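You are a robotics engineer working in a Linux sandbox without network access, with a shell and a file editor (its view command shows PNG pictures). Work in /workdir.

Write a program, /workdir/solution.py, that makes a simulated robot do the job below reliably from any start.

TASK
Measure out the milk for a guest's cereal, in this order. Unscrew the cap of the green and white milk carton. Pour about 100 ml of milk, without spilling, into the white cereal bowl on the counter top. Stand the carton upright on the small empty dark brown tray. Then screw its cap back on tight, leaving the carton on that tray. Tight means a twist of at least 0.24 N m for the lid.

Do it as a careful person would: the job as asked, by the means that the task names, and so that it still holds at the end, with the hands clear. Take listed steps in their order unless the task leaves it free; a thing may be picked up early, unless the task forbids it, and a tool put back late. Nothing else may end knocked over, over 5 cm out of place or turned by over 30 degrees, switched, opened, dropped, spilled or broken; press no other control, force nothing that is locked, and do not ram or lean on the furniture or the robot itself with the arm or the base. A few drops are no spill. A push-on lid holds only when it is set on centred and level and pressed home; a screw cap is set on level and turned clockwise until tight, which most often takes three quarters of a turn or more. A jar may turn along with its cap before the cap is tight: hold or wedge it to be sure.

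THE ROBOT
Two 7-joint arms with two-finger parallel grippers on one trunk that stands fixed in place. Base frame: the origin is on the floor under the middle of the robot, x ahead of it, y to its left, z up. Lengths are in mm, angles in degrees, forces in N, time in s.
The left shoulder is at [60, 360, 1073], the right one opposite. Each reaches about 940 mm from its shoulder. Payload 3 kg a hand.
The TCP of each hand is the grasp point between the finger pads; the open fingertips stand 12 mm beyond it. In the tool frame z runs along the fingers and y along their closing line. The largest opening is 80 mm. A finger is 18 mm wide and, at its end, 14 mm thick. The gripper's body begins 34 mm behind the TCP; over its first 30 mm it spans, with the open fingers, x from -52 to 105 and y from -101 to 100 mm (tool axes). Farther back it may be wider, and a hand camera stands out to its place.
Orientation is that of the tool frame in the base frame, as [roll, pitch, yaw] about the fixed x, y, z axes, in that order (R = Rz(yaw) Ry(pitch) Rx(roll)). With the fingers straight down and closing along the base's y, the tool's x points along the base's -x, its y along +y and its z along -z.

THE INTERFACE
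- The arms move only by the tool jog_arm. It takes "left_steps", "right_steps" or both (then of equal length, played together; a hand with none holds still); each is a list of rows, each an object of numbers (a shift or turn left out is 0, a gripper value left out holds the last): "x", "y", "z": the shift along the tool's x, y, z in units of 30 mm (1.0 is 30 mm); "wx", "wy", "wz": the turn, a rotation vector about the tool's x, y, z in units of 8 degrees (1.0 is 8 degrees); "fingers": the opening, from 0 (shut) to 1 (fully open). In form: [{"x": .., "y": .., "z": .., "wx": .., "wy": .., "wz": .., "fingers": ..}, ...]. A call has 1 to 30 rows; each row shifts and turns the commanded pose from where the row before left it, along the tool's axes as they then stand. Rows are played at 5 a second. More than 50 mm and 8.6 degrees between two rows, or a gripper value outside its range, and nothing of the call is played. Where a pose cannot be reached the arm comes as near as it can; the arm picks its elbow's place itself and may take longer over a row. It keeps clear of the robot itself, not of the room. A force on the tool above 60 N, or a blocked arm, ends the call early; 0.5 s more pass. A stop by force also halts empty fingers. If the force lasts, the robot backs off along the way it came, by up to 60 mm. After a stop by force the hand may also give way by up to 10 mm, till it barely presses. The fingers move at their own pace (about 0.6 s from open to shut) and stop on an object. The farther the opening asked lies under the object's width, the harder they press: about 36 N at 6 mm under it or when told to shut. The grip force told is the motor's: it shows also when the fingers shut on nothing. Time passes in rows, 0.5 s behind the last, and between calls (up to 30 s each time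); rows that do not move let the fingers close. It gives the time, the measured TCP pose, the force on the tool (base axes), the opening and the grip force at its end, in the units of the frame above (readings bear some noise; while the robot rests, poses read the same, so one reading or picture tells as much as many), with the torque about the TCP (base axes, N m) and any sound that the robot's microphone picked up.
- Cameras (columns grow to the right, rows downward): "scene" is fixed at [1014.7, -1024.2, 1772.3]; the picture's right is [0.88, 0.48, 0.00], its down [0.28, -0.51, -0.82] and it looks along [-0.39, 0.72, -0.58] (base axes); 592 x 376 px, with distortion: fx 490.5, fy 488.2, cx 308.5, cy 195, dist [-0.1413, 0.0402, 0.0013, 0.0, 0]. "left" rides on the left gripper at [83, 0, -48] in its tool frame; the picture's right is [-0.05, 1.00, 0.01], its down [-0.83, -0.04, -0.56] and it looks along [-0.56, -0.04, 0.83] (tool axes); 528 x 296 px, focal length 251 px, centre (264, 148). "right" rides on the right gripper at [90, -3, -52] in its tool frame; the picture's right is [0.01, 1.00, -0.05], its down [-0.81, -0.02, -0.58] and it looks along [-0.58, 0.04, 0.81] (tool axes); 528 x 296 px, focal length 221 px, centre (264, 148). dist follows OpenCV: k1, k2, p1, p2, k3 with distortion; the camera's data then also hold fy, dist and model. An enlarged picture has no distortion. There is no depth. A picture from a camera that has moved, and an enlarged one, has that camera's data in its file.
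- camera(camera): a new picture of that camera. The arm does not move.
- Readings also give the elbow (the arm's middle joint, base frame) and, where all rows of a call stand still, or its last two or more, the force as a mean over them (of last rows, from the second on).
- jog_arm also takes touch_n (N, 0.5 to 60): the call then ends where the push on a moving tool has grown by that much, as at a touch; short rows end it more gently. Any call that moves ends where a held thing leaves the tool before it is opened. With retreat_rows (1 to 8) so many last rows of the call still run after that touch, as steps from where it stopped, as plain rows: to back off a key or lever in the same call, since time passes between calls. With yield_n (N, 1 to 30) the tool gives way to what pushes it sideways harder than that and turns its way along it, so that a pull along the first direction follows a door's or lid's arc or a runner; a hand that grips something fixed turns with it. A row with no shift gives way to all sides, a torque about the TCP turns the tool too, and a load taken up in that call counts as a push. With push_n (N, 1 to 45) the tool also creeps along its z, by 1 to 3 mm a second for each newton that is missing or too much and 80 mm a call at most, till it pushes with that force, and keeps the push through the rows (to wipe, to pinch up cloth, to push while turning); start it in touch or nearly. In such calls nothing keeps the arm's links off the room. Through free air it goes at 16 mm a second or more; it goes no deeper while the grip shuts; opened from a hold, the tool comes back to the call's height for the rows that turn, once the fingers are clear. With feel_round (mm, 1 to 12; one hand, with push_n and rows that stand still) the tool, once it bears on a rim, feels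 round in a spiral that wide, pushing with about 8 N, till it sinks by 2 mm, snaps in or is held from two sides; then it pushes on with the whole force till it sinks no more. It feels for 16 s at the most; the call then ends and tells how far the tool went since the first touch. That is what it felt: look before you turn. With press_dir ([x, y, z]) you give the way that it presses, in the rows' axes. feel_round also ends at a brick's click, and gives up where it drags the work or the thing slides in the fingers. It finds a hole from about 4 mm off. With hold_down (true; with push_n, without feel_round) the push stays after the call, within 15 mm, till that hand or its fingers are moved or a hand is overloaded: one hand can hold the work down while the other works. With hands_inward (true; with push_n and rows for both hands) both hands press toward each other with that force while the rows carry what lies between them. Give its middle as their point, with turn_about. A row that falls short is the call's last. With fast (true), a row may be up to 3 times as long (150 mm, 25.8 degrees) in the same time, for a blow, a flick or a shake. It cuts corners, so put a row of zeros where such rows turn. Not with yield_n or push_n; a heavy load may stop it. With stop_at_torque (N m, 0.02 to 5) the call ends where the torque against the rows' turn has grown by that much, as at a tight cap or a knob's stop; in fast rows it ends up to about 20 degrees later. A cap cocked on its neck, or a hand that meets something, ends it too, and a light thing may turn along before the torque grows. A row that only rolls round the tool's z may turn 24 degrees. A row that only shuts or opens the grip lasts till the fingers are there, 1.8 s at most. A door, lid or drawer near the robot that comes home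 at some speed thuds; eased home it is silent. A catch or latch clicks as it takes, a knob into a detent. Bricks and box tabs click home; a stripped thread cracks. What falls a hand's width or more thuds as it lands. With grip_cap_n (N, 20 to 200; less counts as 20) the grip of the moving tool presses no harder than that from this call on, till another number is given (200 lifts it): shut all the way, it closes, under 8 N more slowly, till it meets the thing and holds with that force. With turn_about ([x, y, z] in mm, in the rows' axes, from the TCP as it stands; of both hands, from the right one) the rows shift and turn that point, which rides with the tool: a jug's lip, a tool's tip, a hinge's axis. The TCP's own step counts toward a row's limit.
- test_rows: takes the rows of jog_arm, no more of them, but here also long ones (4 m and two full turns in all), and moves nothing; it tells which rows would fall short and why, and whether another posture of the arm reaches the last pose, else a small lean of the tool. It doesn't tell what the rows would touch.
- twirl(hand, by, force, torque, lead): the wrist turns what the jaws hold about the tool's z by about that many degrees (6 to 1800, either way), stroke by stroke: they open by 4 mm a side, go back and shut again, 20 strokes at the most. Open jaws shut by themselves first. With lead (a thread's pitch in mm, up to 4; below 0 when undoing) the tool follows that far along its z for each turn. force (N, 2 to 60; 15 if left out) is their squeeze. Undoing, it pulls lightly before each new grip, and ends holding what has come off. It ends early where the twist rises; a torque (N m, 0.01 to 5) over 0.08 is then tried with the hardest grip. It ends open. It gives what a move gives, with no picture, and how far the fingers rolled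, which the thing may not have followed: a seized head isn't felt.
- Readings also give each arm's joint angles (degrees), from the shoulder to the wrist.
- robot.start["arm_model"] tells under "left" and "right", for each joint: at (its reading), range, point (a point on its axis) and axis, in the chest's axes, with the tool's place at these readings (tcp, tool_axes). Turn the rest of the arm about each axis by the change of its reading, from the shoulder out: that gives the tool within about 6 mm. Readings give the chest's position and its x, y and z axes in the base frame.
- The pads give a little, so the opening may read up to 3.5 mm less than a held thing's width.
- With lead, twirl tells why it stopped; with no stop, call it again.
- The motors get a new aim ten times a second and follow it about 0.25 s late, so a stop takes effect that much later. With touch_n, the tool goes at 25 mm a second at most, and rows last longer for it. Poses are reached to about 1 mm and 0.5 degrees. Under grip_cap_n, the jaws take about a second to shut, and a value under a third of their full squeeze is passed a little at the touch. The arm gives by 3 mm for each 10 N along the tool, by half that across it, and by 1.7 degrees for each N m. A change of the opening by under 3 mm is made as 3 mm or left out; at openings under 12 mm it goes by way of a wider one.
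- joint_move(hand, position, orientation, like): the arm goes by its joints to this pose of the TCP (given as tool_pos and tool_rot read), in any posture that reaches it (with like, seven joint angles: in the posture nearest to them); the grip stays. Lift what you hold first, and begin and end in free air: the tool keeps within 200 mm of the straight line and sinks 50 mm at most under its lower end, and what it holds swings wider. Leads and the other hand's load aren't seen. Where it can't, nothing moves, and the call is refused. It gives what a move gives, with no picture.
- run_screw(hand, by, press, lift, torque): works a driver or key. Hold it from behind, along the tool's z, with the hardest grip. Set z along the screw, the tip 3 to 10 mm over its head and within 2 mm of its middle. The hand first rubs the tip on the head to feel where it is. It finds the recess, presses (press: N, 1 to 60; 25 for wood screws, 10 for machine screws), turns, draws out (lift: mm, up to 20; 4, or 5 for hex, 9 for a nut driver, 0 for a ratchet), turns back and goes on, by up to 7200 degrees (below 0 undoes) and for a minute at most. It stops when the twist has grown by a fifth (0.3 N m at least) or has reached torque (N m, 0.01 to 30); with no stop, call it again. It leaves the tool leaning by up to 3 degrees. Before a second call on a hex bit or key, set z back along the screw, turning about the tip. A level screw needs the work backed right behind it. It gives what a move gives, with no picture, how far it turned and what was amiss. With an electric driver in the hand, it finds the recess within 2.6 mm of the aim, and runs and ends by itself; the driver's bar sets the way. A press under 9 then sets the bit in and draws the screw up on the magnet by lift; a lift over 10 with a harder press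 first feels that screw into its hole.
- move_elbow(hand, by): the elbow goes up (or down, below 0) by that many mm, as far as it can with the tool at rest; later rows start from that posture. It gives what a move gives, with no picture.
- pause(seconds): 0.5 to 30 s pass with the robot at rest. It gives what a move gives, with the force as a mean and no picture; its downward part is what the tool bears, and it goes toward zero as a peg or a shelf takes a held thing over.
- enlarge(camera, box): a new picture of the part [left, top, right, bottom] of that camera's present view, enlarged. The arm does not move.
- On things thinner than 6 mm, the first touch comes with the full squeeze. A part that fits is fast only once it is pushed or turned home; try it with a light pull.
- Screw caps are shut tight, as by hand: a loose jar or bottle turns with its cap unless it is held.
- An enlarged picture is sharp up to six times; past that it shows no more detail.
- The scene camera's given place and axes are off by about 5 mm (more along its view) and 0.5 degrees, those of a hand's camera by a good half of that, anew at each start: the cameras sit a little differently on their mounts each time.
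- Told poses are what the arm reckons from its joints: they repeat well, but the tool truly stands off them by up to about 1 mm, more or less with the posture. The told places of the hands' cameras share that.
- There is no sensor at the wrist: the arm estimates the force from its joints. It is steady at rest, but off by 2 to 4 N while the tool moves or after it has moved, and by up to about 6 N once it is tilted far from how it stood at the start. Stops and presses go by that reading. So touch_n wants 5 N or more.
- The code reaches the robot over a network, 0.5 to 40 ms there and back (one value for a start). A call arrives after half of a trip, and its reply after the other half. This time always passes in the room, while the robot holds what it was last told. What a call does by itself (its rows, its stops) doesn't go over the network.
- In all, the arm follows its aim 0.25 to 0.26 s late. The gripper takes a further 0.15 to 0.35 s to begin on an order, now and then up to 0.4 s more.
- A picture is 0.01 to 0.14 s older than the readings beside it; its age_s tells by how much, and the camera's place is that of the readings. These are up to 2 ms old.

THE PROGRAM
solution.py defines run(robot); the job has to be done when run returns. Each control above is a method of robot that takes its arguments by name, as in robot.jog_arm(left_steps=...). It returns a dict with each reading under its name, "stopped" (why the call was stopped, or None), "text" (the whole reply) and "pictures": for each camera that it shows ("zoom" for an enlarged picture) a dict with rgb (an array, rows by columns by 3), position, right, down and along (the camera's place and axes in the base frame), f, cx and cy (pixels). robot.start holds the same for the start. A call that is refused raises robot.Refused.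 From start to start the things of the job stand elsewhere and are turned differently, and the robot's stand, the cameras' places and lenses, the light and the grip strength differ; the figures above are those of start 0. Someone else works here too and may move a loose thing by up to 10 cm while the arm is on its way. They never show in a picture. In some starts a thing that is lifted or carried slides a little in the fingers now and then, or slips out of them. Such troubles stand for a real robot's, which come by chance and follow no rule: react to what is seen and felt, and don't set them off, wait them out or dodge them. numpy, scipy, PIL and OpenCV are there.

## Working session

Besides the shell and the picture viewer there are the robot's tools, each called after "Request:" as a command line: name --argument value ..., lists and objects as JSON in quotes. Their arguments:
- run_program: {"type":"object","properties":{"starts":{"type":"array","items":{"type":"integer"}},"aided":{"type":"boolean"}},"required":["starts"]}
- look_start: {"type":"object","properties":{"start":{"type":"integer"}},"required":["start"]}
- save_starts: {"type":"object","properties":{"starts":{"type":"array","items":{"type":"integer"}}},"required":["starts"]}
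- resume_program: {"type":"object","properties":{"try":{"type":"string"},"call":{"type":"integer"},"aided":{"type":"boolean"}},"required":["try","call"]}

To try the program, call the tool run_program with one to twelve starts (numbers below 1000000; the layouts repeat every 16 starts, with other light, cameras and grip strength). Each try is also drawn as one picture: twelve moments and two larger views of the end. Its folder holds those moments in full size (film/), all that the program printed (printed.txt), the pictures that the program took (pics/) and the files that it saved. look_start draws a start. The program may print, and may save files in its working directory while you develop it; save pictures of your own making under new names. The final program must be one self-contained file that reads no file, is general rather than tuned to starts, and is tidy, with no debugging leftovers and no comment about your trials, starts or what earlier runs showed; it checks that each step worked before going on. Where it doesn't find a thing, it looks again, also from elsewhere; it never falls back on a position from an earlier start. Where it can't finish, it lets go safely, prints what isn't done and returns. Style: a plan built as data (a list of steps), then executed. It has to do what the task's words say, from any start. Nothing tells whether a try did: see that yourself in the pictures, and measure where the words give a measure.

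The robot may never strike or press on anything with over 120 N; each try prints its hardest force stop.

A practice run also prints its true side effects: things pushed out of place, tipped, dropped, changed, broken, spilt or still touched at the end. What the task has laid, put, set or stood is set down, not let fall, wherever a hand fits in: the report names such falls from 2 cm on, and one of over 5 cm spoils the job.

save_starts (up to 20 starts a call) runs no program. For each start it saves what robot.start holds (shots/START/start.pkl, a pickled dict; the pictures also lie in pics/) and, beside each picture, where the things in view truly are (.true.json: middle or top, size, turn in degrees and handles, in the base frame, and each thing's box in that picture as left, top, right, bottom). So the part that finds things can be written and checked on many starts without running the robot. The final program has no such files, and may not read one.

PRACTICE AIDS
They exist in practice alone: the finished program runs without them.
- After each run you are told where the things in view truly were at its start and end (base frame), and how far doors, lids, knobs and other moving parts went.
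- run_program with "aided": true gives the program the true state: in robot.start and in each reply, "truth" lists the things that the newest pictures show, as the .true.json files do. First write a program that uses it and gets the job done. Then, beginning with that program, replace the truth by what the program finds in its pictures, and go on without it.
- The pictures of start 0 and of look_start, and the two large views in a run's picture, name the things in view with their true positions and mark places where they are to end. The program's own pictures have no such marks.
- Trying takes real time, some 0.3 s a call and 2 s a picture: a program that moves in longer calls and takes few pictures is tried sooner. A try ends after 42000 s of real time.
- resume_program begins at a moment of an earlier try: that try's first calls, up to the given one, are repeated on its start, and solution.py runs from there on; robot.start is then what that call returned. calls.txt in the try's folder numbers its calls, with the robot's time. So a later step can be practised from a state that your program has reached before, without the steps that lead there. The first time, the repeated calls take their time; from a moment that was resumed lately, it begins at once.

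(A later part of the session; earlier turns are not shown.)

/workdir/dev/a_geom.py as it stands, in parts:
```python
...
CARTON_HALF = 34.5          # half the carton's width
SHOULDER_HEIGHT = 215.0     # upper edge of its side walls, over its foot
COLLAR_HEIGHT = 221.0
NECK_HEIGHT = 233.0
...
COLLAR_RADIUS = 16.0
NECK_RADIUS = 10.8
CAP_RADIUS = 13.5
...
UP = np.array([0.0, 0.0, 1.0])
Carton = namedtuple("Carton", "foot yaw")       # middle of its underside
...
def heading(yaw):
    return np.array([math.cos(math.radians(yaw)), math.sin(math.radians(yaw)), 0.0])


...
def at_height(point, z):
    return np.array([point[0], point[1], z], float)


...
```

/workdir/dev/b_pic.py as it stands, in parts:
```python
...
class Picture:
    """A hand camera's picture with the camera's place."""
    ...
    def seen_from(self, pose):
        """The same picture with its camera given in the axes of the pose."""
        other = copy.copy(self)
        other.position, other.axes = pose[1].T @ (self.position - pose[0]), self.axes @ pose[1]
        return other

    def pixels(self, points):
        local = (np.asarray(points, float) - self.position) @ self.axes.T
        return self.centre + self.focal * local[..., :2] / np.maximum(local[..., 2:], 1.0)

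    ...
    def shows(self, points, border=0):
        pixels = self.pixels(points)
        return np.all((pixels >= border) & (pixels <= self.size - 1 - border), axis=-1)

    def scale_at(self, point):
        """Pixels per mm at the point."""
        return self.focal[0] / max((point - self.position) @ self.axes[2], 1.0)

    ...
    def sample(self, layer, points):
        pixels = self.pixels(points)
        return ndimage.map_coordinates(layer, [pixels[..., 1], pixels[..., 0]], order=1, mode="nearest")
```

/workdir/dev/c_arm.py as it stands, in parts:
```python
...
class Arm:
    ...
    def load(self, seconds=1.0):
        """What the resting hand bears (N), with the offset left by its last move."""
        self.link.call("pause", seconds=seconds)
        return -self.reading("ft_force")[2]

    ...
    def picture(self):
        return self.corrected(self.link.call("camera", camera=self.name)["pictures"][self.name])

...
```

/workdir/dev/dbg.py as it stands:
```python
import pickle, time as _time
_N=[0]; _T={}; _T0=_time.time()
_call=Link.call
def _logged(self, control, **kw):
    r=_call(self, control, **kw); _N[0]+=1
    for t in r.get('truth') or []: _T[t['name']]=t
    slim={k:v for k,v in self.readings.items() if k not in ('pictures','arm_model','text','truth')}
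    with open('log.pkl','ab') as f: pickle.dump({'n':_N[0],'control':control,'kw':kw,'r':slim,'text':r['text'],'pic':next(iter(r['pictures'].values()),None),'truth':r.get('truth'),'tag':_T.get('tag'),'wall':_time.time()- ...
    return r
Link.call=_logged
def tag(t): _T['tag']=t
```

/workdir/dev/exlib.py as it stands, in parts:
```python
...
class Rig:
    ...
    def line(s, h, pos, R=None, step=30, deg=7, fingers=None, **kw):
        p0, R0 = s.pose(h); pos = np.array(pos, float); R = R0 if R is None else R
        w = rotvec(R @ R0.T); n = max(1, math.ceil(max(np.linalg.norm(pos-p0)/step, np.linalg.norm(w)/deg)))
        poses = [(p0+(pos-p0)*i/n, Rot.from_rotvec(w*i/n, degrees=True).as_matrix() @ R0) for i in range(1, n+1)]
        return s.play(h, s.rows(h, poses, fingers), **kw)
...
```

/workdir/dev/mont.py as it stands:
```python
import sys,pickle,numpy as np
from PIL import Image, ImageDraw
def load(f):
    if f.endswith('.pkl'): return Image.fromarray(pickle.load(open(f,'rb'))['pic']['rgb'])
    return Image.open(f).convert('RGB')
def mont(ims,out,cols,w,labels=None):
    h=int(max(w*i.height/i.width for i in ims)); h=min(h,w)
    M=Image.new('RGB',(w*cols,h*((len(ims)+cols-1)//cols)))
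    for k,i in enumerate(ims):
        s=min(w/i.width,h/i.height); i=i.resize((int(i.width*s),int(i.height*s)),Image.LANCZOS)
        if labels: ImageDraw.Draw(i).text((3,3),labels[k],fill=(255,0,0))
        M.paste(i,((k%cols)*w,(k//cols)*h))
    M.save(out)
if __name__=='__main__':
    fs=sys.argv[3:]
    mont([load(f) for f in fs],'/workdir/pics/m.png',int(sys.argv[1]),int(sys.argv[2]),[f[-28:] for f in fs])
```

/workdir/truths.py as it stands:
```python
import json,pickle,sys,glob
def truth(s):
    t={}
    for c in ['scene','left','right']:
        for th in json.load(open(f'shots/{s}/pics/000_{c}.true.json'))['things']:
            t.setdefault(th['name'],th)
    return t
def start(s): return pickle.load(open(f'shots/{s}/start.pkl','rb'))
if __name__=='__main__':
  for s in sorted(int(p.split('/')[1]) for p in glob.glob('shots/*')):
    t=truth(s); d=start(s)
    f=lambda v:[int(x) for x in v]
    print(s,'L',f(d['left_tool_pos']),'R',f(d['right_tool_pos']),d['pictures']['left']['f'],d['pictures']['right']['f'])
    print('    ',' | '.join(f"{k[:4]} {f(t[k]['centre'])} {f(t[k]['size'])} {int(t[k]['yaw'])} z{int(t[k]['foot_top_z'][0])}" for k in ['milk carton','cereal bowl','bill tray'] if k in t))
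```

Request:
run_program --starts '[1,2,6,15]' --aided true

```text
start 1: the program ran to its end; ended at 167 s after 95 calls; force stops 0; side effects: open milk broken; picture: runs/006_start1/film.png
truly, at the start (base frame, mm): milk carton middle [578.0, -55.0, 1004.0], turned 88.0 degrees; cereal bowl middle [740.0, -105.0, 917.0], turned -180.0 degrees; bill tray middle [639.0, 157.0, 893.0], turned -99.0 degrees; lid middle [578.0, -55.0, 1118.0], turned 88.0 degrees; butter portion middle [782.0, 282.0, 899.0], turned 27.0 degrees; butter portion middle [751.0, 346.0, 899.0], turned 152.0 degrees; butter portion middle [808.0, 229.0, 899.0], turned 170.0 degrees; butter portion middle [854.0, 266.0, 923.0], turned -69.0 degrees; butter portion middle [826.0, 325.0, 911.0], turned -114.0 degrees; butter portion middle [852.0, 178.0, 911.0], turned -126.0 degrees; butter portion middle [854.0, 266.0, 911.0], turned -70.0 degrees; butter tray middle [837.0, 256.0, 903.0], turned -61.0 degrees; butter portion middle [826.0, 325.0, 899.0], turned 123.0 degrees; butter portion middle [852.0, 178.0, 899.0], turned -49.0 degrees; butter portion middle [854.0, 266.0, 899.0], turned 124.0 degrees; single dispenser knob middle [908.0, -544.0, 1079.0], turned to -0.0 degrees (shut 0.0, open 360.0)
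truly, at the end (base frame, mm): milk carton middle [639.0, 158.0, 1008.0], turned 97.0 degrees; cereal bowl middle [740.0, -105.0, 917.0], turned -180.0 degrees; bill tray middle [640.0, 156.0, 893.0], turned -99.0 degrees; lid middle [639.0, 158.0, 1122.0], turned -162.0 degrees; butter portion middle [782.0, 282.0, 899.0], turned 27.0 degrees; butter portion middle [808.0, 229.0, 899.0], turned 170.0 degrees; butter portion middle [751.0, 346.0, 899.0], turned 152.0 degrees; butter portion middle [852.0, 178.0, 911.0], turned -126.0 degrees; butter portion middle [852.0, 178.0, 899.0], turned -49.0 degrees; butter tray middle [837.0, 256.0, 903.0], turned -61.0 degrees; butter portion middle [854.0, 266.0, 923.0], turned -69.0 degrees; butter portion middle [854.0, 266.0, 911.0], turned -70.0 degrees; butter portion middle [826.0, 325.0, 911.0], turned -114.0 degrees; butter portion middle [854.0, 266.0, 899.0], turned 124.0 degrees; butter portion middle [826.0, 325.0, 899.0], turned 123.0 degrees; butter portion middle [892.0, 218.0, 899.0], turned -95.0 degrees
truly, parts that move: single dispenser knob turns from 0 (shut) to 360 (open) degrees: -0 at the start, -0 to -0 on the way, -0 at the end
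([578.0, -55.0, 1118.0], 88.0, 0, [578.0, -55.0, 1004.0], 88.0, 0)
[  94.3  -33.9  -37.8  138.6 -117.8   72.   -69.7] [  88.4  -31.6  -33.6  138.3 -116.3   68.6  -68.4]
touch False [  89.2   15.1  -47.6  136.5 -127.1   59.8  -18.2] [  86.    14.4  -44.4  136.5 -127.    60.7  -18.9]
weight 7.5 8.6 1.1 [ 573.   -55.5 1010.6]
weight 7.9 9.1 1.2 [ 572.4  -54.6 1012.1]
weight 7.7 7.8 0.1 [ 572.1  -54.7 1011.5]
weight 8.0 6.1 -1.9 [ 571.7  -54.3 1010.4]
gap 58.3 52.9
96.7 it has come off its thread and is still held -410.0 3 [  0.1  -0.7 242.7] 26.3
([577.0, -56.0, 1167.0], 140.0, 0, [577.0, -55.0, 1004.0], 88.0, 0)
watch [-69.9 153.1 316.7]
[ 76.7  20.8 -49.  127.6 -99.1  64.6 -33.3] [ 76.1  20.3 -48.1 127.7 -99.2  65.1 -33.2]
[  78.2   37.2  -35.3   98.4 -115.6   44.   -29.6]
down True [ -5.2   0.1 127.2] 5.9 3.2
-0.7
([595.0, 204.0, 1303.0], 42.0, 15, [639.0, 158.0, 1008.0], 97.0, 0)
None [  0.3  -0.2 237.4] [-0.8  1.2  8.2]
([638.0, 158.0, 1125.0], 109.0, 0, [638.0, 158.0, 1008.0], 97.0, 0)
162.3 the twist at the wrist rose to the torque asked for 272.0 4 [ -0.1  -0.9 234.5] 41.4
([639.0, 157.0, 1122.0], -162.0, 0, [639.0, 157.0, 1008.0], 97.0, 0)
wall 407.70338582992554 04:57:52

start 2: the program ran to its end; ended at 186 s after 95 calls; force stops 0; side effects: open milk broken; picture: runs/006_start2/film.png
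truly, at the start (base frame, mm): milk carton middle [588.0, 21.0, 1003.0], turned -121.0 degrees; cereal bowl middle [699.0, -298.0, 915.0], turned -99.0 degrees; bill tray middle [577.0, 190.0, 893.0], turned -99.0 degrees; lid middle [588.0, 21.0, 1118.0], turned -121.0 degrees; butter portion middle [782.0, 286.0, 910.0], turned -126.0 degrees; butter portion middle [739.0, 337.0, 898.0], turned 170.0 degrees; butter portion middle [782.0, 286.0, 898.0], turned -49.0 degrees; butter portion middle [785.0, 374.0, 921.0], turned -69.0 degrees; butter portion middle [712.0, 390.0, 898.0], turned 27.0 degrees; butter portion middle [785.0, 374.0, 910.0], turned -70.0 degrees; butter tray middle [767.0, 364.0, 903.0], turned -61.0 degrees; butter portion middle [785.0, 374.0, 898.0], turned 124.0 degrees; butter portion middle [823.0, 326.0, 898.0], turned -95.0 degrees; butter portion middle [757.0, 433.0, 910.0], turned -114.0 degrees; butter portion middle [846.0, 265.0, 898.0], turned 39.0 degrees; butter portion middle [682.0, 454.0, 898.0], turned 152.0 degrees
truly, at the end (base frame, mm): milk carton middle [575.0, 190.0, 1007.0], turned -83.0 degrees; cereal bowl middle [699.0, -298.0, 915.0], turned -99.0 degrees; bill tray middle [577.0, 192.0, 893.0], turned -99.0 degrees; lid middle [575.0, 190.0, 1122.0], turned 116.0 degrees; butter portion middle [739.0, 337.0, 898.0], turned 170.0 degrees; butter portion middle [782.0, 286.0, 910.0], turned -126.0 degrees; butter portion middle [712.0, 390.0, 898.0], turned 27.0 degrees; bread plate middle [540.0, 408.0, 788.0], turned 119.0 degrees; butter portion middle [782.0, 286.0, 898.0], turned -49.0 degrees; butter tray middle [767.0, 364.0, 903.0], turned -61.0 degrees; butter portion middle [682.0, 454.0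, 898.0], turned 152.0 degrees; butter portion middle [785.0, 374.0, 921.0], turned -69.0 degrees; butter portion middle [785.0, 374.0, 910.0], turned -70.0 degrees; butter portion middle [785.0, 374.0, 898.0], turned 124.0 degrees; butter portion middle [823.0, 326.0, 898.0], turned -95.0 degrees; butter portion middle [846.0, 265.0, 898.0], turned 39.0 degrees
truly, parts that move: single dispenser knob turns from 0 (shut) to 360 (open) degrees: -0 at the start, -0 to -0 on the way, -0 at the end
([588.0, 21.0, 1118.0], -121.0, 0, [588.0, 21.0, 1003.0], -121.0, 0)
[ 51.8   8.7  11.7 101.8 -90.1  94.7 -69.6] [ 50.4   8.6  13.2 101.7 -90.2  94.7 -69.7]
touch False [ 48.1  29.5   7.3 109.4 -95.8  89.7 -41.5] [ 46.8  29.5   8.9 109.5 -96.2  90.3 -41.4]
weight 8.3 6.8 -1.5 [ 582.4   24.6 1010.7]
weight 7.2 6.3 -0.9 [ 582.7   23.8 1011.2]
weight 5.9 5.8 -0.1 [ 582.9   24.3 1011.8]
weight 5.0 4.1 -0.9 [ 582.9   24.5 1010.5]
gap 56.2 46.1
95.7 it has come off its thread and is still held -410.0 3 [  0.4  -1.2 243. ] 26.2
([588.0, 21.0, 1166.0], -70.0, 1, [587.0, 21.0, 1003.0], -121.0, 0)
watch [-51.4 220.2 338.3]
[  26.6    2.9   -8.4  143.7 -105.5   79.5  -31.9] [  25.8    3.    -7.8  143.8 -105.8   79.3  -31.5]
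[  47.3   30.2   10.5  104.  -123.5   65.1  -40.8]
down True [ -6.3  -0.9 128. ] 6.5 3.7
-1.5
([541.0, 233.0, 1312.0], -174.0, 9, [576.0, 189.0, 1007.0], -83.0, 0)
None [  0.    0.2 241.7] [-0.3  0.9  8. ]
([577.0, 190.0, 1129.0], -104.0, 0, [576.0, 189.0, 1007.0], -83.0, 0)
181.4 the twist at the wrist rose to the torque asked for 498.0 5 [  0.    0.1 239.4] 41.4
([575.0, 190.0, 1122.0], 116.0, 0, [575.0, 190.0, 1007.0], -83.0, 0)
wall 473.2873811721802 04:58:57

start 6: the program ran to its end; ended at 166 s after 95 calls; force stops 0; side effects: open milk broken; picture: runs/006_start6/film.png
truly, at the start (base frame, mm): milk carton middle [518.0, -52.0, 994.0], turned 36.0 degrees; cereal bowl middle [701.0, -19.0, 907.0], turned 179.0 degrees; bill tray middle [549.0, 172.0, 883.0], turned 95.0 degrees; lid middle [518.0, -52.0, 1108.0], turned 36.0 degrees
truly, at the end (base frame, mm): milk carton middle [547.0, 172.0, 998.0], turned 104.0 degrees; cereal bowl middle [701.0, -19.0, 907.0], turned 179.0 degrees; bill tray middle [549.0, 172.0, 883.0], turned 95.0 degrees; lid middle [547.0, 172.0, 1112.0], turned 147.0 degrees; butter portion middle [765.0, 260.0, 900.0], turned -140.0 degrees; butter portion middle [734.0, 319.0, 889.0], turned 157.0 degrees; butter portion middle [765.0, 260.0, 889.0], turned -62.0 degrees; butter portion middle [721.0, 378.0, 889.0], turned 14.0 degrees; butter tray middle [768.0, 339.0, 893.0], turned -74.0 degrees; butter portion middle [822.0, 224.0, 889.0], turned 25.0 degrees; butter portion middle [788.0, 345.0, 911.0], turned -83.0 degrees; butter portion middle [788.0, 345.0, 900.0], turned -84.0 degrees; butter portion middle [814.0, 290.0, 889.0], turned -108.0 degrees; butter portion middle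 [788.0, 345.0, 889.0], turned 110.0 degrees; butter portion middle [707.0, 446.0, 889.0], turned 139.0 degrees; butter portion middle [775.0, 408.0, 900.0], turned -127.0 degrees
truly, parts that move: single dispenser knob turns from 0 (shut) to 360 (open) degrees: -0 at the start, -0 to -0 on the way, -0 at the end
([518.0, -52.0, 1108.0], 36.0, 0, [518.0, -52.0, 994.0], 36.0, 0)
[ 55.3  13.3  11.9  96.5 -81.2 119.8 -67.3] [ 52.5  13.7  15.1  96.3 -81.7 120.6 -67.4]
touch False [ 49.4  29.1   8.9 111.2 -76.1 106.6 -37.2] [ 49.3  29.2   9.  111.  -75.9 106.8 -37.1]
weight 8.0 8.0 -0.0 [ 514.7  -47.  1001.5]
weight 7.6 7.3 -0.3 [ 514.9  -46.8 1001.5]
weight 5.5 4.7 -0.8 [ 514.5  -47.1 1000.8]
weight 5.7 4.6 -1.1 [ 514.7  -47.  1000.9]
gap 59.8 33.4
96.0 it has come off its thread and is still held -410.0 3 [ -0.5   0.  244.1] 26.5
([518.0, -51.0, 1157.0], 86.0, 0, [517.0, -51.0, 994.0], 36.0, 0)
watch [-26.7  63.8 310.6]
[  37.6   15.5    1.2  127.8 -106.2   78.6  -35.1] [  37.8   15.5    1.   127.8 -106.4   78.7  -35. ]
[  46.6   24.4   10.6  113.8 -130.8   63.2  -33.5]
down True [ -5.6  -0.9 127.3] 8.5 5.5
1.0
([506.0, 203.0, 1303.0], -17.0, 6, [548.0, 173.0, 998.0], 104.0, 0)
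None [ -0.4  -0.5 237.7] [ 0.1 -0.7  7.5]
([548.0, 173.0, 1115.0], 57.0, 0, [548.0, 173.0, 998.0], 104.0, 0)
161.4 the twist at the wrist rose to the torque asked for 266.0 4 [ -0.1   0.1 234.9] 41.4
([550.0, 172.0, 1112.0], 147.0, 1, [549.0, 172.0, 998.0], 104.0, 1)
wall 404.1371591091156 04:57:57

start 15: the program ran to its end; ended at 181 s after 95 calls; force stops 0; side effects: open milk broken; picture: runs/006_start15/film.png
truly, at the start (base frame, mm): milk carton middle [569.0, -48.0, 987.0], turned 44.0 degrees; cereal bowl middle [640.0, -233.0, 899.0], turned 25.0 degrees; bill tray middle [598.0, 138.0, 877.0], turned -101.0 degrees; lid middle [569.0, -48.0, 1102.0], turned 44.0 degrees
truly, at the end (base frame, mm): milk carton middle [600.0, 138.0, 991.0], turned 55.0 degrees; cereal bowl middle [640.0, -233.0, 899.0], turned 25.0 degrees; bill tray middle [598.0, 138.0, 877.0], turned -101.0 degrees; lid middle [600.0, 138.0, 1106.0], turned 139.0 degrees; butter portion middle [773.0, 244.0, 883.0], turned 149.0 degrees; butter portion middle [795.0, 182.0, 894.0], turned -147.0 degrees; butter portion middle [795.0, 182.0, 882.0], turned -70.0 degrees; butter portion middle [767.0, 304.0, 883.0], turned 6.0 degrees; butter tray middle [809.0, 260.0, 887.0], turned -82.0 degrees; butter portion middle [762.0, 374.0, 883.0], turned 131.0 degrees; butter portion middle [829.0, 262.0, 905.0], turned -90.0 degrees; butter portion middle [829.0, 262.0, 894.0], turned -91.0 degrees; butter portion middle [829.0, 262.0, 882.0], turned 102.0 degrees; butter portion middle [847.0, 204.0, 883.0], turned -116.0 degrees; butter portion middle [846.0, 139.0, 883.0], turned 17.0 degrees; butter portion middle [825.0, 327.0, 894.0], turned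 -135.0 degrees
([569.0, -48.0, 1102.0], 44.0, 0, [569.0, -48.0, 987.0], 44.0, 0)
[ 50.6  10.7  12.2 101.  -85.1 108.1 -67.4] [ 50.   10.8  12.9 100.9 -85.1 108.2 -67.4]
touch False [ 45.8  29.8   8.3 111.2 -85.6  98.8 -38.6] [ 45.2  29.9   8.8 111.2 -85.9  98.9 -38.5]
weight 4.3 6.3 2.0 [565.5 -44.6 994.7]
weight 7.0 8.7 1.7 [564.2 -43.4 996.1]
weight 3.9 7.2 3.3 [565.1 -43.6 995.7]
weight 7.1 10.3 3.2 [565.2 -43.6 994.8]
gap 59.1 67.7
96.8 it has come off its thread and is still held -410.0 3 [  0.2   0.5 242.9] 26.5
([570.0, -47.0, 1151.0], 94.0, 0, [570.0, -48.0, 987.0], 44.0, 0)
watch [-22.5  67.6 245.9]
[ 31.4   0.3  -1.8 150.1 -99.1  84.9 -29.3] [ 31.1   0.2  -1.4 150.1 -99.   85.  -29.2]
[ 52.4  47.5  11.3  78.6 -93.6  98.9 -54.1]
down True [ -4.1   3.2 126.8] 9.2 8.2
2.6
([553.0, 176.0, 1297.0], -16.0, 7, [600.0, 138.0, 991.0], 55.0, 0)
None [  0.1  -0.5 236.4] [-0.6  0.1  7.5]
([600.0, 138.0, 1109.0], 49.0, 0, [599.0, 138.0, 991.0], 55.0, 0)
176.1 the twist at the wrist rose to the torque asked for 259.0 5 [ -0.3  -0.4 233.7] 40.7
([600.0, 138.0, 1106.0], 139.0, 0, [600.0, 138.0, 991.0], 55.0, 0)
wall 481.12744641304016 04:59:05
```

```bash
cd /workdir/dev
cat > logs.py <<'E'
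import pickle,sys,numpy as np
def read(run):
    out=[]
    with open(f'/workdir/runs/{run}/log.pkl','rb') as f:
        while True:
            try: out.append(pickle.load(f))
            except EOFError: return out
def show(run,h,a,b):
    for e in read(run):
        if a<=e['n']<=b and e['control'] not in('camera','enlarge'):
            r=e['r']; print(e['n'],e['control'][:5],[k[0] if k.endswith('steps') else f'{k}={v}' for k,v in e['kw'].items() if k not in('position','orientation','like')],r['time'],r[h+'_tool_pos'],r[h+'_ft_force'],r[h+'_finger_gap'],r[h+'_grasp_force'],r['stopped'] or '', *[l for l in e['text'].split('\n') if not l.startswith(('left','right','chest','time','stopped'))])
if __name__=='__main__': show(sys.argv[1],sys.argv[2],int(sys.argv[3]),int(sys.argv[4]))
E
python3 logs.py 006_start6 right 23 52; python3 logs.py 006_start15 right 23 38
```

```text
24 jog_a ['r'] 22.1 [514.5, -46.8, 999.4] [-3.1, 1.6, 0.3] 63.2 29.5 
25 jog_a ['r'] 22.9 [514.2, -47.1, 1000.1] [-2.6, 0.6, -8.0] 63.2 29.1 
26 pause ['seconds=1.0'] 24.4 [514.6, -46.9, 1001.0] [-2.6, 0.7, -8.0] 63.0 29.0 
27 jog_a ['r'] 26.4 [514.7, -47.0, 1001.5] [-3.7, -0.1, 0.1] 80.0 0.0 
28 pause ['seconds=1.0'] 27.9 [514.7, -47.0, 1001.5] [-3.7, -0.1, 0.0] 80.0 0.1 
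29 jog_a ['r'] 28.6 [514.6, -47.0, 1000.0] [-3.9, -0.4, 0.5] 80.0 0.1 
30 jog_a ['r'] 30.2 [514.7, -46.7, 1000.3] [-3.6, 0.5, 4.9] 61.0 31.9  heard: crack
31 jog_a ['r'] 30.9 [514.6, -46.8, 1000.3] [-3.7, 0.0, -5.9] 61.0 32.8 
32 pause ['seconds=1.0'] 32.4 [514.9, -46.9, 1001.1] [-3.9, -0.1, -7.3] 61.0 32.1 
33 jog_a ['r'] 34.4 [514.9, -46.8, 1001.4] [-3.6, -0.7, 0.3] 79.8 0.1 
34 pause ['seconds=1.0'] 35.9 [514.9, -46.8, 1001.5] [-3.6, -0.7, 0.3] 79.8 0.1 
35 jog_a ['r'] 36.6 [514.6, -47.3, 1000.5] [-3.7, -0.5, 0.4] 79.8 0.0 
36 jog_a ['r'] 38.6 [514.5, -47.1, 1000.8] [-3.5, 0.3, 0.6] 60.3 32.9 
37 jog_a ['r'] 39.4 [514.5, -47.1, 1000.8] [-3.1, 0.3, -3.1] 60.3 32.9 
38 pause ['seconds=1.0'] 40.9 [514.5, -47.1, 1000.8] [-3.6, -0.2, -4.7] 60.3 33.3 
39 jog_a ['r'] 42.8 [514.5, -47.1, 1000.8] [-3.2, -0.2, 0.7] 80.0 0.1 
40 pause ['seconds=1.0'] 44.4 [514.5, -47.1, 1000.8] [-3.3, -0.3, 0.8] 80.0 0.0 
41 jog_a ['r'] 45.1 [514.5, -47.1, 1000.8] [-3.4, -0.2, 1.1] 80.0 0.1 
42 jog_a ['r'] 47.1 [514.7, -47.0, 1000.9] [-3.3, -0.3, 1.1] 60.0 32.8 
43 jog_a ['r'] 47.9 [514.7, -47.0, 1000.9] [-3.2, 0.0, -2.8] 60.0 33.2 
44 pause ['seconds=1.0'] 49.4 [514.7, -47.0, 1000.9] [-3.7, -0.2, -4.6] 60.0 33.5 
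45 jog_a ['r'] 51.3 [514.7, -47.0, 1000.9] [-3.4, -0.3, 1.1] 80.0 0.0 
46 pause ['seconds=1.0'] 52.8 [514.7, -47.0, 1000.9] [-3.5, -0.3, 1.1] 80.0 0.0 
47 jog_a ['r'] 53.6 [514.3, -47.2, 1000.6] [-3.6, 0.0, 1.2] 80.0 0.0 
48 jog_a ['r'] 55.5 [514.3, -47.2, 1000.7] [-3.7, 0.1, 1.5] 59.8 33.4 
50 jog_a ['l'] 58.2 [514.1, -47.1, 1000.8] [-3.9, -0.4, 1.9] 59.8 33.8 
51 jog_a ['l'] 59.7 [514.1, -47.1, 1000.7] [-4.0, 0.1, 1.5] 59.8 33.3 
24 jog_a ['r'] 22.2 [565.4, -44.6, 993.7] [-5.3, 3.3, 3.1] 59.8 65.8  heard: crack
25 jog_a ['r'] 22.9 [565.3, -44.6, 993.8] [-3.1, 3.4, -5.6] 59.8 65.9 
26 pause ['seconds=1.0'] 24.4 [565.5, -44.7, 994.5] [-3.5, 3.2, -6.3] 59.8 65.3 
27 jog_a ['r'] 26.4 [565.4, -44.7, 994.7] [-1.6, 2.5, -2.1] 79.8 0.1 
28 pause ['seconds=1.0'] 27.9 [565.5, -44.6, 994.7] [-1.8, 2.4, -2.0] 79.8 0.0 
29 jog_a ['r'] 28.6 [564.6, -43.3, 995.0] [0.0, 1.9, -2.2] 79.8 0.0 
30 jog_a ['r'] 30.7 [564.3, -43.3, 995.1] [-0.4, 2.7, 3.0] 59.8 64.9 
31 jog_a ['r'] 31.4 [564.1, -43.4, 995.1] [-1.2, 2.3, -7.8] 59.8 64.9 
32 pause ['seconds=1.0'] 32.9 [564.2, -43.5, 996.0] [-1.4, 2.4, -8.7] 59.8 65.0 
33 jog_a ['r'] 34.7 [564.2, -43.4, 996.2] [-1.6, 2.5, -1.6] 79.8 0.0 
34 pause ['seconds=1.0'] 36.2 [564.2, -43.4, 996.1] [-1.6, 2.6, -1.7] 79.8 0.0 
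35 jog_a ['r'] 37.0 [565.2, -43.7, 994.1] [-0.5, 2.5, -1.1] 79.8 0.1 
36 jog_a ['r'] 39.0 [564.9, -43.7, 994.6] [-0.9, 1.1, -0.4] 59.3 66.8 
37 jog_a ['r'] 39.7 [564.9, -43.9, 994.6] [-1.2, 2.4, -6.9] 59.3 66.5 
38 pause ['seconds=1.0'] 41.3 [565.1, -43.7, 995.5] [-1.1, 2.4, -7.2] 59.3 66.5 
```

```bash
cd /workdir/dev; python3 logs.py 006_start1 right 24 47 | cut -c1-130 | grep -v "^2[59]\|^3[1359]\|^4[135]"; python3 logs.py 006_start2 right 24 24; python3 logs.py 006_start2 left 88 92;  python3 logs.py 006_start6 left 88 92
python3 - <<'E'
from logs import *; from mont import *
ims=[];lab=[]
for s in (1,2,6,15):
    L=[e for e in read(f'006_start{s}') if e['pic'] is not None]
    if s==1: print([(e['n'],e['tag']) for e in L])
    f=[e for e in L if e['tag']=='fingers']
    for e in f: ims.append(Image.fromarray(e['pic']['rgb'])); lab.append(f"{s} {e['n']}")
mont(ims[:9],'/workdir/pics/m.png',3,500,lab)
E
```

```text
24 jog_a ['r'] 23.2 [572.9, -55.2, 1009.5] [-0.4, 7.0, 0.4] 61.4 45.1  heard: crack
26 pause ['seconds=1.0'] 25.5 [572.9, -55.5, 1010.6] [0.6, 4.7, -8.6] 61.3 44.8 
27 jog_a ['r'] 27.4 [573.0, -55.5, 1010.6] [1.3, 5.1, -1.1] 80.0 0.0 
28 pause ['seconds=1.0'] 29.0 [573.0, -55.5, 1010.6] [1.2, 5.0, -1.1] 80.0 0.0 
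30 jog_a ['r'] 31.7 [572.2, -54.3, 1010.9] [0.8, 6.0, -1.0] 59.4 51.0 
32 pause ['seconds=1.0'] 34.0 [572.3, -54.6, 1012.0] [0.8, 4.8, -9.1] 59.3 50.4 
34 pause ['seconds=1.0'] 37.5 [572.4, -54.6, 1012.1] [1.3, 4.8, -1.2] 80.0 0.0 
36 jog_a ['r'] 40.2 [571.9, -54.5, 1010.8] [1.3, 5.6, 0.1] 58.6 51.4 
37 jog_a ['r'] 41.0 [571.8, -54.8, 1010.8] [1.4, 4.8, -7.5] 58.6 50.5 
38 pause ['seconds=1.0'] 42.5 [572.0, -54.8, 1011.1] [1.3, 4.8, -7.8] 58.6 51.2 
40 pause ['seconds=1.0'] 45.9 [572.1, -54.7, 1011.5] [0.8, 5.3, -0.1] 79.6 0.1 
42 jog_a ['r'] 48.2 [571.8, -54.4, 1010.0] [-0.2, 5.1, 1.8] 58.4 51.8 
44 pause ['seconds=1.0'] 50.4 [571.9, -54.7, 1010.9] [0.4, 4.8, -6.1] 58.4 52.3 
46 pause ['seconds=1.0'] 54.1 [571.7, -54.3, 1010.4] [0.4, 4.0, 1.9] 80.0 0.1 
47 jog_a ['r'] 54.9 [572.5, -55.2, 1010.2] [0.1, 4.1, 2.0] 80.0 0.2 
24 jog_a ['r'] 21.4 [582.4, 25.0, 1009.5] [-4.6, 1.7, 2.7] 58.1 42.2  heard: crack
89 jog_a ['l', 'push_n=8'] 142.4 [576.0, 189.2, 1132.7] [-0.3, 0.9, 8.0] 25.8 44.3 
91 twirl ['hand=left', 'by=720', 'force=30', 'lead=3', 'torque=0.45'] 181.4 [576.0, 189.1, 1130.4] [0.8, 0.2, 1.1] 41.4 0.1 the twist at the wrist rose to the torque asked for fingers rolled: 498.0 strokes: 5
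92 jog_a ['l'] 182.9 [576.0, 189.0, 1175.7] [0.7, -0.7, 1.2] 41.4 0.1 
89 jog_a ['l', 'push_n=8'] 134.2 [547.6, 172.5, 1118.7] [0.1, -0.7, 7.5] 26.5 29.7 
91 twirl ['hand=left', 'by=720', 'force=30', 'lead=3', 'torque=0.45'] 161.4 [547.9, 173.1, 1115.9] [-0.3, 0.7, 2.0] 41.4 0.0 the twist at the wrist rose to the torque asked for fingers rolled: 266.0 strokes: 4
92 jog_a ['l'] 162.9 [548.0, 173.4, 1161.1] [-0.6, 1.2, 1.4] 41.4 0.1 
[(3, 'survey'), (4, 'fingers'), (5, 'survey'), (6, 'fingers'), (8, 'bowl'), (10, 'bowl'), (12, 'carton'), (13, 'carton'), (15, 'tray'), (17, 'fingers'), (20, 'pregrip'), (21, 'pregrip'), (23, 'pregrip'), (49, 'held'), (52, 'cap'), (54, 'cap'), (56, 'oncap'), (59, 'heldcap'), (60, 'neck'), (61, 'neck'), (63, 'watch'), (67, 'watch'), (68, 'held'), (71, 'tray'), (72, 'tray'), (74, 'held'), (81, 'held'), (83, 'neck'), (85, 'neck'), (86, 'heldcap'), (88, 'heldcap'), (90, 'heldcap'), (93, 'heldcap')]
```

View /workdir/pics/m.png

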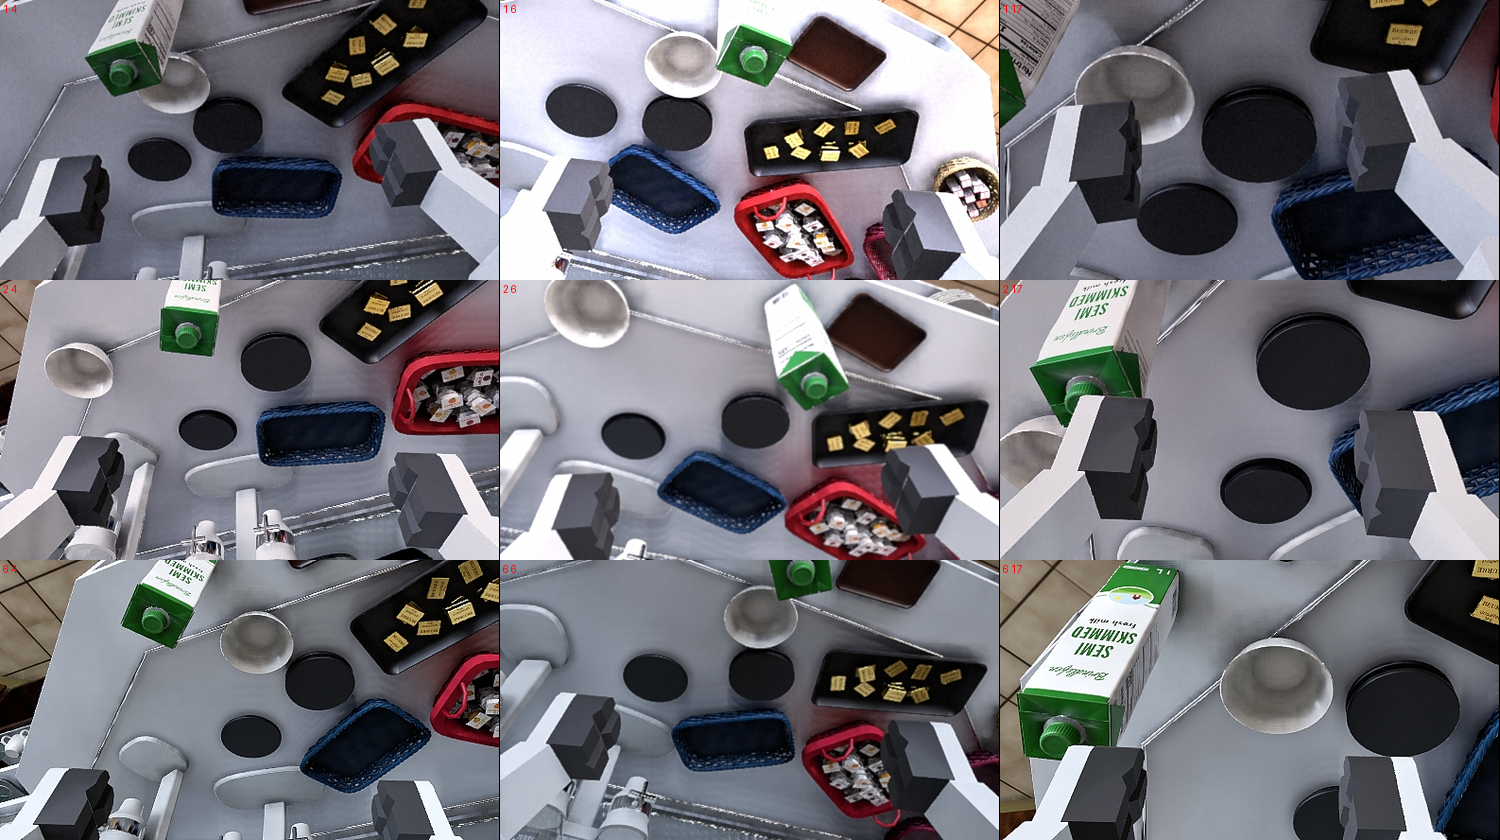

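```bash
cd /workdir/dev; cat > env.py <<'E'
import sys,os,time; sys.path.insert(0,'/workdir'); sys.path.insert(0,'/workdir/dev'); os.chdir('/workdir')
for _f in ('a_geom.py','b_pic.py','b_see.py','b_milk.py','c_arm.py','d_plan.py'):
    if os.path.exists('dev/'+_f): exec(compile(open('dev/'+_f).read(),_f,'exec'))
import truths,pickle
from logs import read
from mont import mont, Image
np.set_printoptions(precision=1,suppress=True,linewidth=200)
def pose_of(r,h): return np.array(r[h+'_tool_pos'],float), Rotation.from_euler('xyz',r[h+'_tool_rot'],True).as_matrix()
def pics(run,tag=None): return [e for e in read(run) if e['pic'] is not None and (tag is None or e['tag']==tag)]
def hand(e): return e['kw']['camera']
def tr(e): return {t['name']:t for t in e['truth'] or []}
def im(a): return Image.fromarray(np.clip(a,0,255).astype(np.uint8))
def draw(p,lines,col=(255,0,0),base=None,k=2,closed=False):
    a=cv2.resize(np.clip(p.rgb,0,255).astype(np.uint8),None,fx=k,fy=k,interpolation=cv2.INTER_CUBIC) if base is None else base
    for l in lines:
        cv2.polylines(a,[np.round(((p.pixels(l)+.5)*k-.5)*16).astype(np.int32)],closed,col,1,cv2.LINE_AA,4)
    return a
def show(ims,cols,w,labels=None): mont([im(i) if isinstance(i,np.ndarray) else i for i in ims],'/workdir/pics/m.png',cols,w,labels)
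E
python3 - <<'E'
exec(open('/workdir/dev/env.py').read())
ims=[]
for s in (1,2,6,15):
  for e in pics(f'006_start{s}','fingers'):
    h=hand(e); p=Picture(e['pic']).seen_from(pose_of(e['r'],h)); g=e['r'][h+'_finger_gap']/2
    Z,Y=np.meshgrid(np.arange(20,-20,-.2),np.arange(-10,25,.2),indexing='ij')
    row=[]
    for sg in (-1,1):
        X=np.stack([0*Y+9,sg*(g+Y),Z],-1); a=np.stack([p.sample(p.rgb[...,c],X) for c in range(3)],-1)
        a=255*(a/255)**.6
        a[::25,::25]=(255,0,0); a[100,:]=a[:,50]=(0,255,0); row.append(a)
    ims.append(np.hstack(row))
show(ims,4,350)
E
```

```text
(no output)
```

View /workdir/pics/m.png

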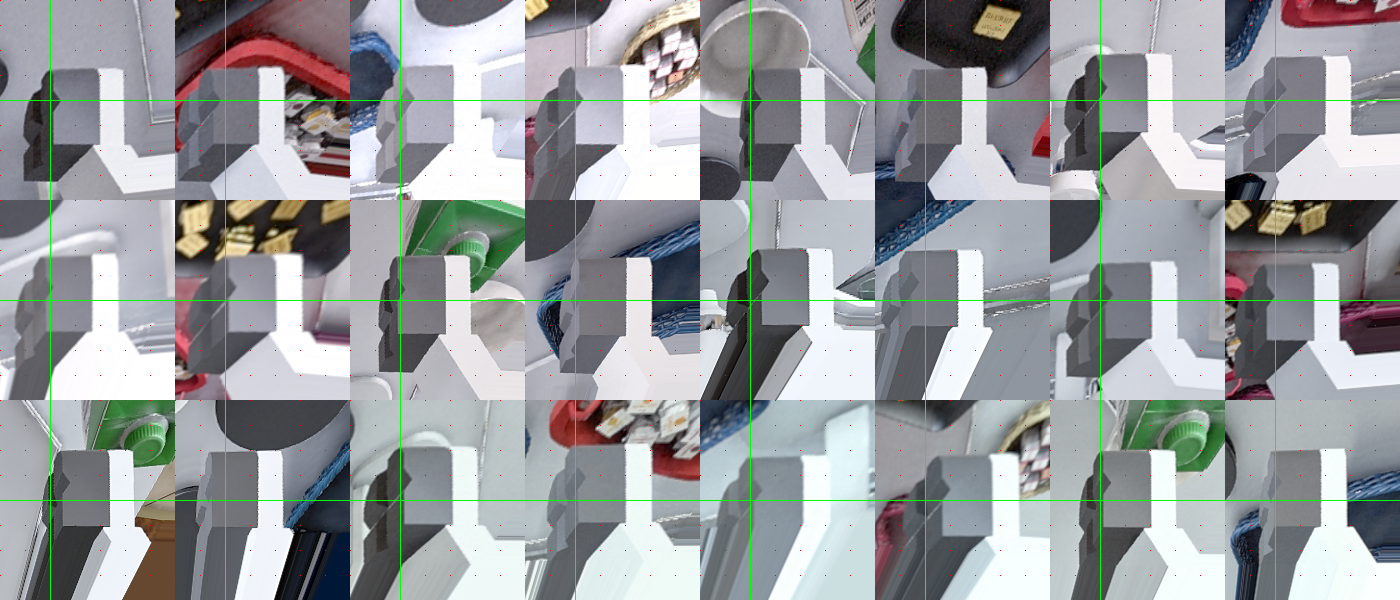

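Request:
save_starts --starts '[100004,100005,100006,100007,100008,100009,100010,100011,100012,100013,100014,100015,900000,900001,900002,900003,900004,900009,900013,900015]'

```text
shots/100004: start.pkl, pics/000_scene.true.json, pics/000_right.true.json, pics/000_left.true.json
shots/100005: start.pkl, pics/000_scene.true.json, pics/000_right.true.json, pics/000_left.true.json
shots/100006: start.pkl, pics/000_scene.true.json, pics/000_right.true.json, pics/000_left.true.json
shots/100007: start.pkl, pics/000_scene.true.json, pics/000_right.true.json, pics/000_left.true.json
shots/100008: start.pkl, pics/000_scene.true.json, pics/000_right.true.json, pics/000_left.true.json
shots/100009: start.pkl, pics/000_scene.true.json, pics/000_right.true.json, pics/000_left.true.json
shots/100010: start.pkl, pics/000_scene.true.json, pics/000_right.true.json, pics/000_left.true.json
shots/100011: start.pkl, pics/000_scene.true.json, pics/000_right.true.json, pics/000_left.true.json
shots/100012: start.pkl, pics/000_scene.true.json, pics/000_right.true.json, pics/000_left.true.json
shots/100013: start.pkl, pics/000_scene.true.json, pics/000_right.true.json, pics/000_left.true.json
shots/100014: start.pkl, pics/000_scene.true.json, pics/000_right.true.json, pics/000_left.true.json
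shots/100015: start.pkl, pics/000_scene.true.json, pics/000_right.true.json, pics/000_left.true.json
shots/900000: start.pkl, pics/000_scene.true.json, pics/000_right.true.json, pics/000_left.true.json
shots/900001: start.pkl, pics/000_scene.true.json, pics/000_right.true.json, pics/000_left.true.json
shots/900002: start.pkl, pics/000_scene.true.json, pics/000_right.true.json, pics/000_left.true.json
shots/900003: start.pkl, pics/000_scene.true.json, pics/000_right.true.json, pics/000_left.true.json
shots/900004: start.pkl, pics/000_scene.true.json, pics/000_right.true.json, pics/000_left.true.json
shots/900009: start.pkl, pics/000_scene.true.json, pics/000_right.true.json, pics/000_left.true.json
shots/900013: start.pkl, pics/000_scene.true.json, pics/000_right.true.json, pics/000_left.true.json
shots/900015: start.pkl, pics/000_scene.true.json, pics/000_right.true.json, pics/000_left.true.json
```

```bash
cd /workdir; python3 truths.py | grep milk | sed -E 's/\[[-0-9]+, [-0-9]+, [0-9]{3,4}\] \[/[/g; s/\] -?[0-9]+ z[0-9]+/]/g' | sort | uniq -c
cd dev; cat > b_see.py <<'E'
def brightness(picture):
    return np.log(picture.rgb.mean(axis=2) + 12)


def balanced(picture):
    """The colours with the cast of the light taken out."""
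    rgb = picture.rgb
    most, least = rgb.max(axis=2), rgb.min(axis=2)
    pale = (least > 0.7 * most) & (most < 250) & (most > 0.8 * np.median(most))
    grey = np.median(rgb[pale], axis=0) if pale.sum() > 500 else np.ones(3)
    return cv2.GaussianBlur(rgb * (grey.mean() / grey).astype(np.float32), (0, 0), 0.8)


def greenness(picture):
    red, green, blue = cv2.split(balanced(picture))
    return np.clip(((green - np.maximum(red, blue)) / (green + 20) - 0.06) / 0.14, 0, 1)


def grid(*axes):
    return np.array(list(itertools.product(*axes)), float)


def climb(score, start, steps):
    """The arguments near start that give the highest score, and that score."""
    start = np.asarray(start, float)
    result = optimize.minimize(lambda x: -score(x), start, method="Nelder-Mead", options=dict(
        initial_simplex=np.vstack([start, start + np.diag(steps)]), xatol=0.05, fatol=1e-3))
    return result.x, -result.fun


def find_lens_error(picture, gap):
    """How far the camera stands off its told place, from the finger pads in a picture in tool axes."""
    face, tip, root, seam = 9.0, 8.3, -7.0, 9.3
    layer = cv2.GaussianBlur(brightness(picture), (0, 0), 0.35 * picture.scale_at(np.zeros(3)))

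    def on_pads(across, along):
        return grid([face], [sign * (gap / 2 + y) for sign in (-1, 1) for y in across], along)

    def score(errors):
        def rise(before, after):
            return (picture.sample(layer, after - errors[..., None, :])
                    - picture.sample(layer, before - errors[..., None, :]))

        along, pad, finger = np.linspace(root + 1, tip - 1, 7), (3, 5, 7), (2, 4, 6, 8, 10.5, 11.7, 13)
        seams = rise(on_pads([seam - 0.5], along), on_pads([seam + 0.5], along))
        tips = np.abs(rise(on_pads(finger, [tip - 0.5]), on_pads(finger, [tip + 0.5])))
        roots = rise(on_pads(pad, [root - 0.5]), on_pads(pad, [root + 0.5]))
        return (2 * np.tanh(seams).mean(axis=-1) + np.tanh(tips).mean(axis=-1) + np.tanh(roots).mean(axis=-1)
                - 0.002 * (errors ** 2).sum(axis=-1))

    errors = grid(*[np.arange(-8, 8.1, 0.8)] * 3)
    return climb(score, errors[score(errors).argmax()], [0.5] * 3)[0]


E
python3 - <<'E'
exec(open('/workdir/dev/env.py').read())
import glob
E=[]
for s in sorted(int(p.split('/')[1]) for p in glob.glob('shots/*')):
    d=truths.start(s)
    for h in ('left','right'):
        p=Picture(d['pictures'][h]).seen_from(pose_of(d,h)); E.append(find_lens_error(p,80))
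E=np.array(E); print(E.mean(0).round(2),E.std(0),np.abs(E).max(0))
for s in (1,2,6,15):
  print([(hand(e)[0],find_lens_error(Picture(e['pic']).seen_from(pose_of(e['r'],hand(e))),e['r'][hand(e)+'_finger_gap'])) for e in pics(f'006_start{s}') if e['tag'] in('survey','fingers')])
E
```

```text
     40      milk [69, 69, 233] | cere [136, 129, 55] | bill [170, 110, 12]
[ 0.1  0.7 -1.4] [2.4 1.5 2.8] [6.6 4.9 7.6]
[('l', array([2. , 1.7, 0.6])), ('l', array([1.8, 1.5, 0.7])), ('r', array([-1.2,  0.8,  2.3])), ('r', array([-1.4,  0.7,  2.4])), ('l', array([1.6, 1.3, 0.7]))]
[('l', array([-0.6, -0.4, -0.2])), ('l', array([-0.7, -0.3, -0.2])), ('r', array([ 0.4, -0.9, -1. ])), ('r', array([ 0.1, -1. , -0.8])), ('l', array([-0.9, -0.6,  0.1]))]
[('l', array([ 0.3,  2.5, -2.1])), ('l', array([ 0.2,  2.6, -2.1])), ('r', array([0.8, 1.4, 0.4])), ('r', array([0.5, 1.3, 0.4])), ('l', array([ 0.2,  2.6, -1.9]))]
[('l', array([-1.2,  0.3, -1.6])), ('l', array([-1.5,  0.1, -1.5])), ('r', array([-4.2, -1.3,  2.4])), ('r', array([-4.1, -1.4,  2.3])), ('l', array([-0.8,  0.5, -1.2]))]
```

```bash
cd /workdir/dev; cat >> b_see.py <<'E'
class Edges:
    """How a layer of a picture changes across given lines in space."""

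    def __init__(self, picture, layer, near, blur):
        self.picture = picture
        sigma = max(0.7, blur * picture.scale_at(near))
        soft = cv2.GaussianBlur(layer.astype(np.float32), (0, 0), sigma) * 2.5 * sigma
        self.down, self.right = np.gradient(soft)

    def inward(self, line):
        """For each piece of a line that runs anticlockwise round a patch: the step up into the patch."""
        middles = (line[..., 1:, :] + line[..., :-1, :]) / 2
        run = np.diff(self.picture.pixels(line), axis=-2)
        steps = (self.picture.sample(self.right, middles) * run[..., 1]
                 - self.picture.sample(self.down, middles) * run[..., 0])
        return steps / (np.linalg.norm(run, axis=-1) + 1e-6) * self.picture.shows(middles, 2)


def arc(centre, radius, facing, span, pieces=16):
    angles = np.radians(facing + np.linspace(-span / 2, span / 2, pieces + 1))
    return centre + radius * np.column_stack([np.cos(angles), np.sin(angles), 0 * angles])


def top_outline(carton, eye):
    """The outline of the carton's green top with its two bands and two flaps, as seen from eye."""
    band, flap = BAND, FLAP
    along, sides = np.linspace(-0.9, 0.9, 13), []
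    for side in range(4):
        out, across = heading(carton.yaw + 90 * side), heading(carton.yaw + 90 * side + 90)
        middle = carton.foot + SHOULDER_HEIGHT * UP + (CARTON_HALF + (0 if side % 2 else OUT)) * out
        drop = (band + 0 * along if side % 2 else flap * (1 - np.abs(along))) * ((eye - middle) @ out > 0)
        sides.append(middle + CARTON_HALF * along[:, None] * across - drop[:, None] * UP)
    return np.array(sides)
BAND, FLAP, OUT = 8.0, 36.0, 1.0


E
python3 - <<'E'
exec(open('/workdir/dev/env.py').read())
ims=[]
for s in (1,6,15):
  P=pics(f'006_start{s}'); e=[e for e in P if e['n']==17][0]
  err=find_lens_error(Picture(e['pic']).seen_from(pose_of(e['r'],'left')),e['r']['left_finger_gap'])
  for e in P:
    if e['n'] in (13,54,83):
      p=Picture(e['pic']); p.position+=pose_of(e['r'],'left')[1]@err; c=tr(e)['milk carton']
      C=Carton(at_height(c['centre'],c['foot_top_z'][0]),c['yaw'])
      L=list(top_outline(C,p.position))+[arc(C.foot+COLLAR_HEIGHT*UP,COLLAR_RADIUS,0,360,36)]
      L+=[arc(C.foot+NECK_HEIGHT*UP,NECK_RADIUS,0,360,36)] if e['n']==83 else [arc(C.foot+h*UP,CAP_RADIUS,0,360,36) for h in (225,236)]
      ims.append(draw(p,L)[:,150:900])
show(ims,3,450)
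E
```

```text
(no output)
```

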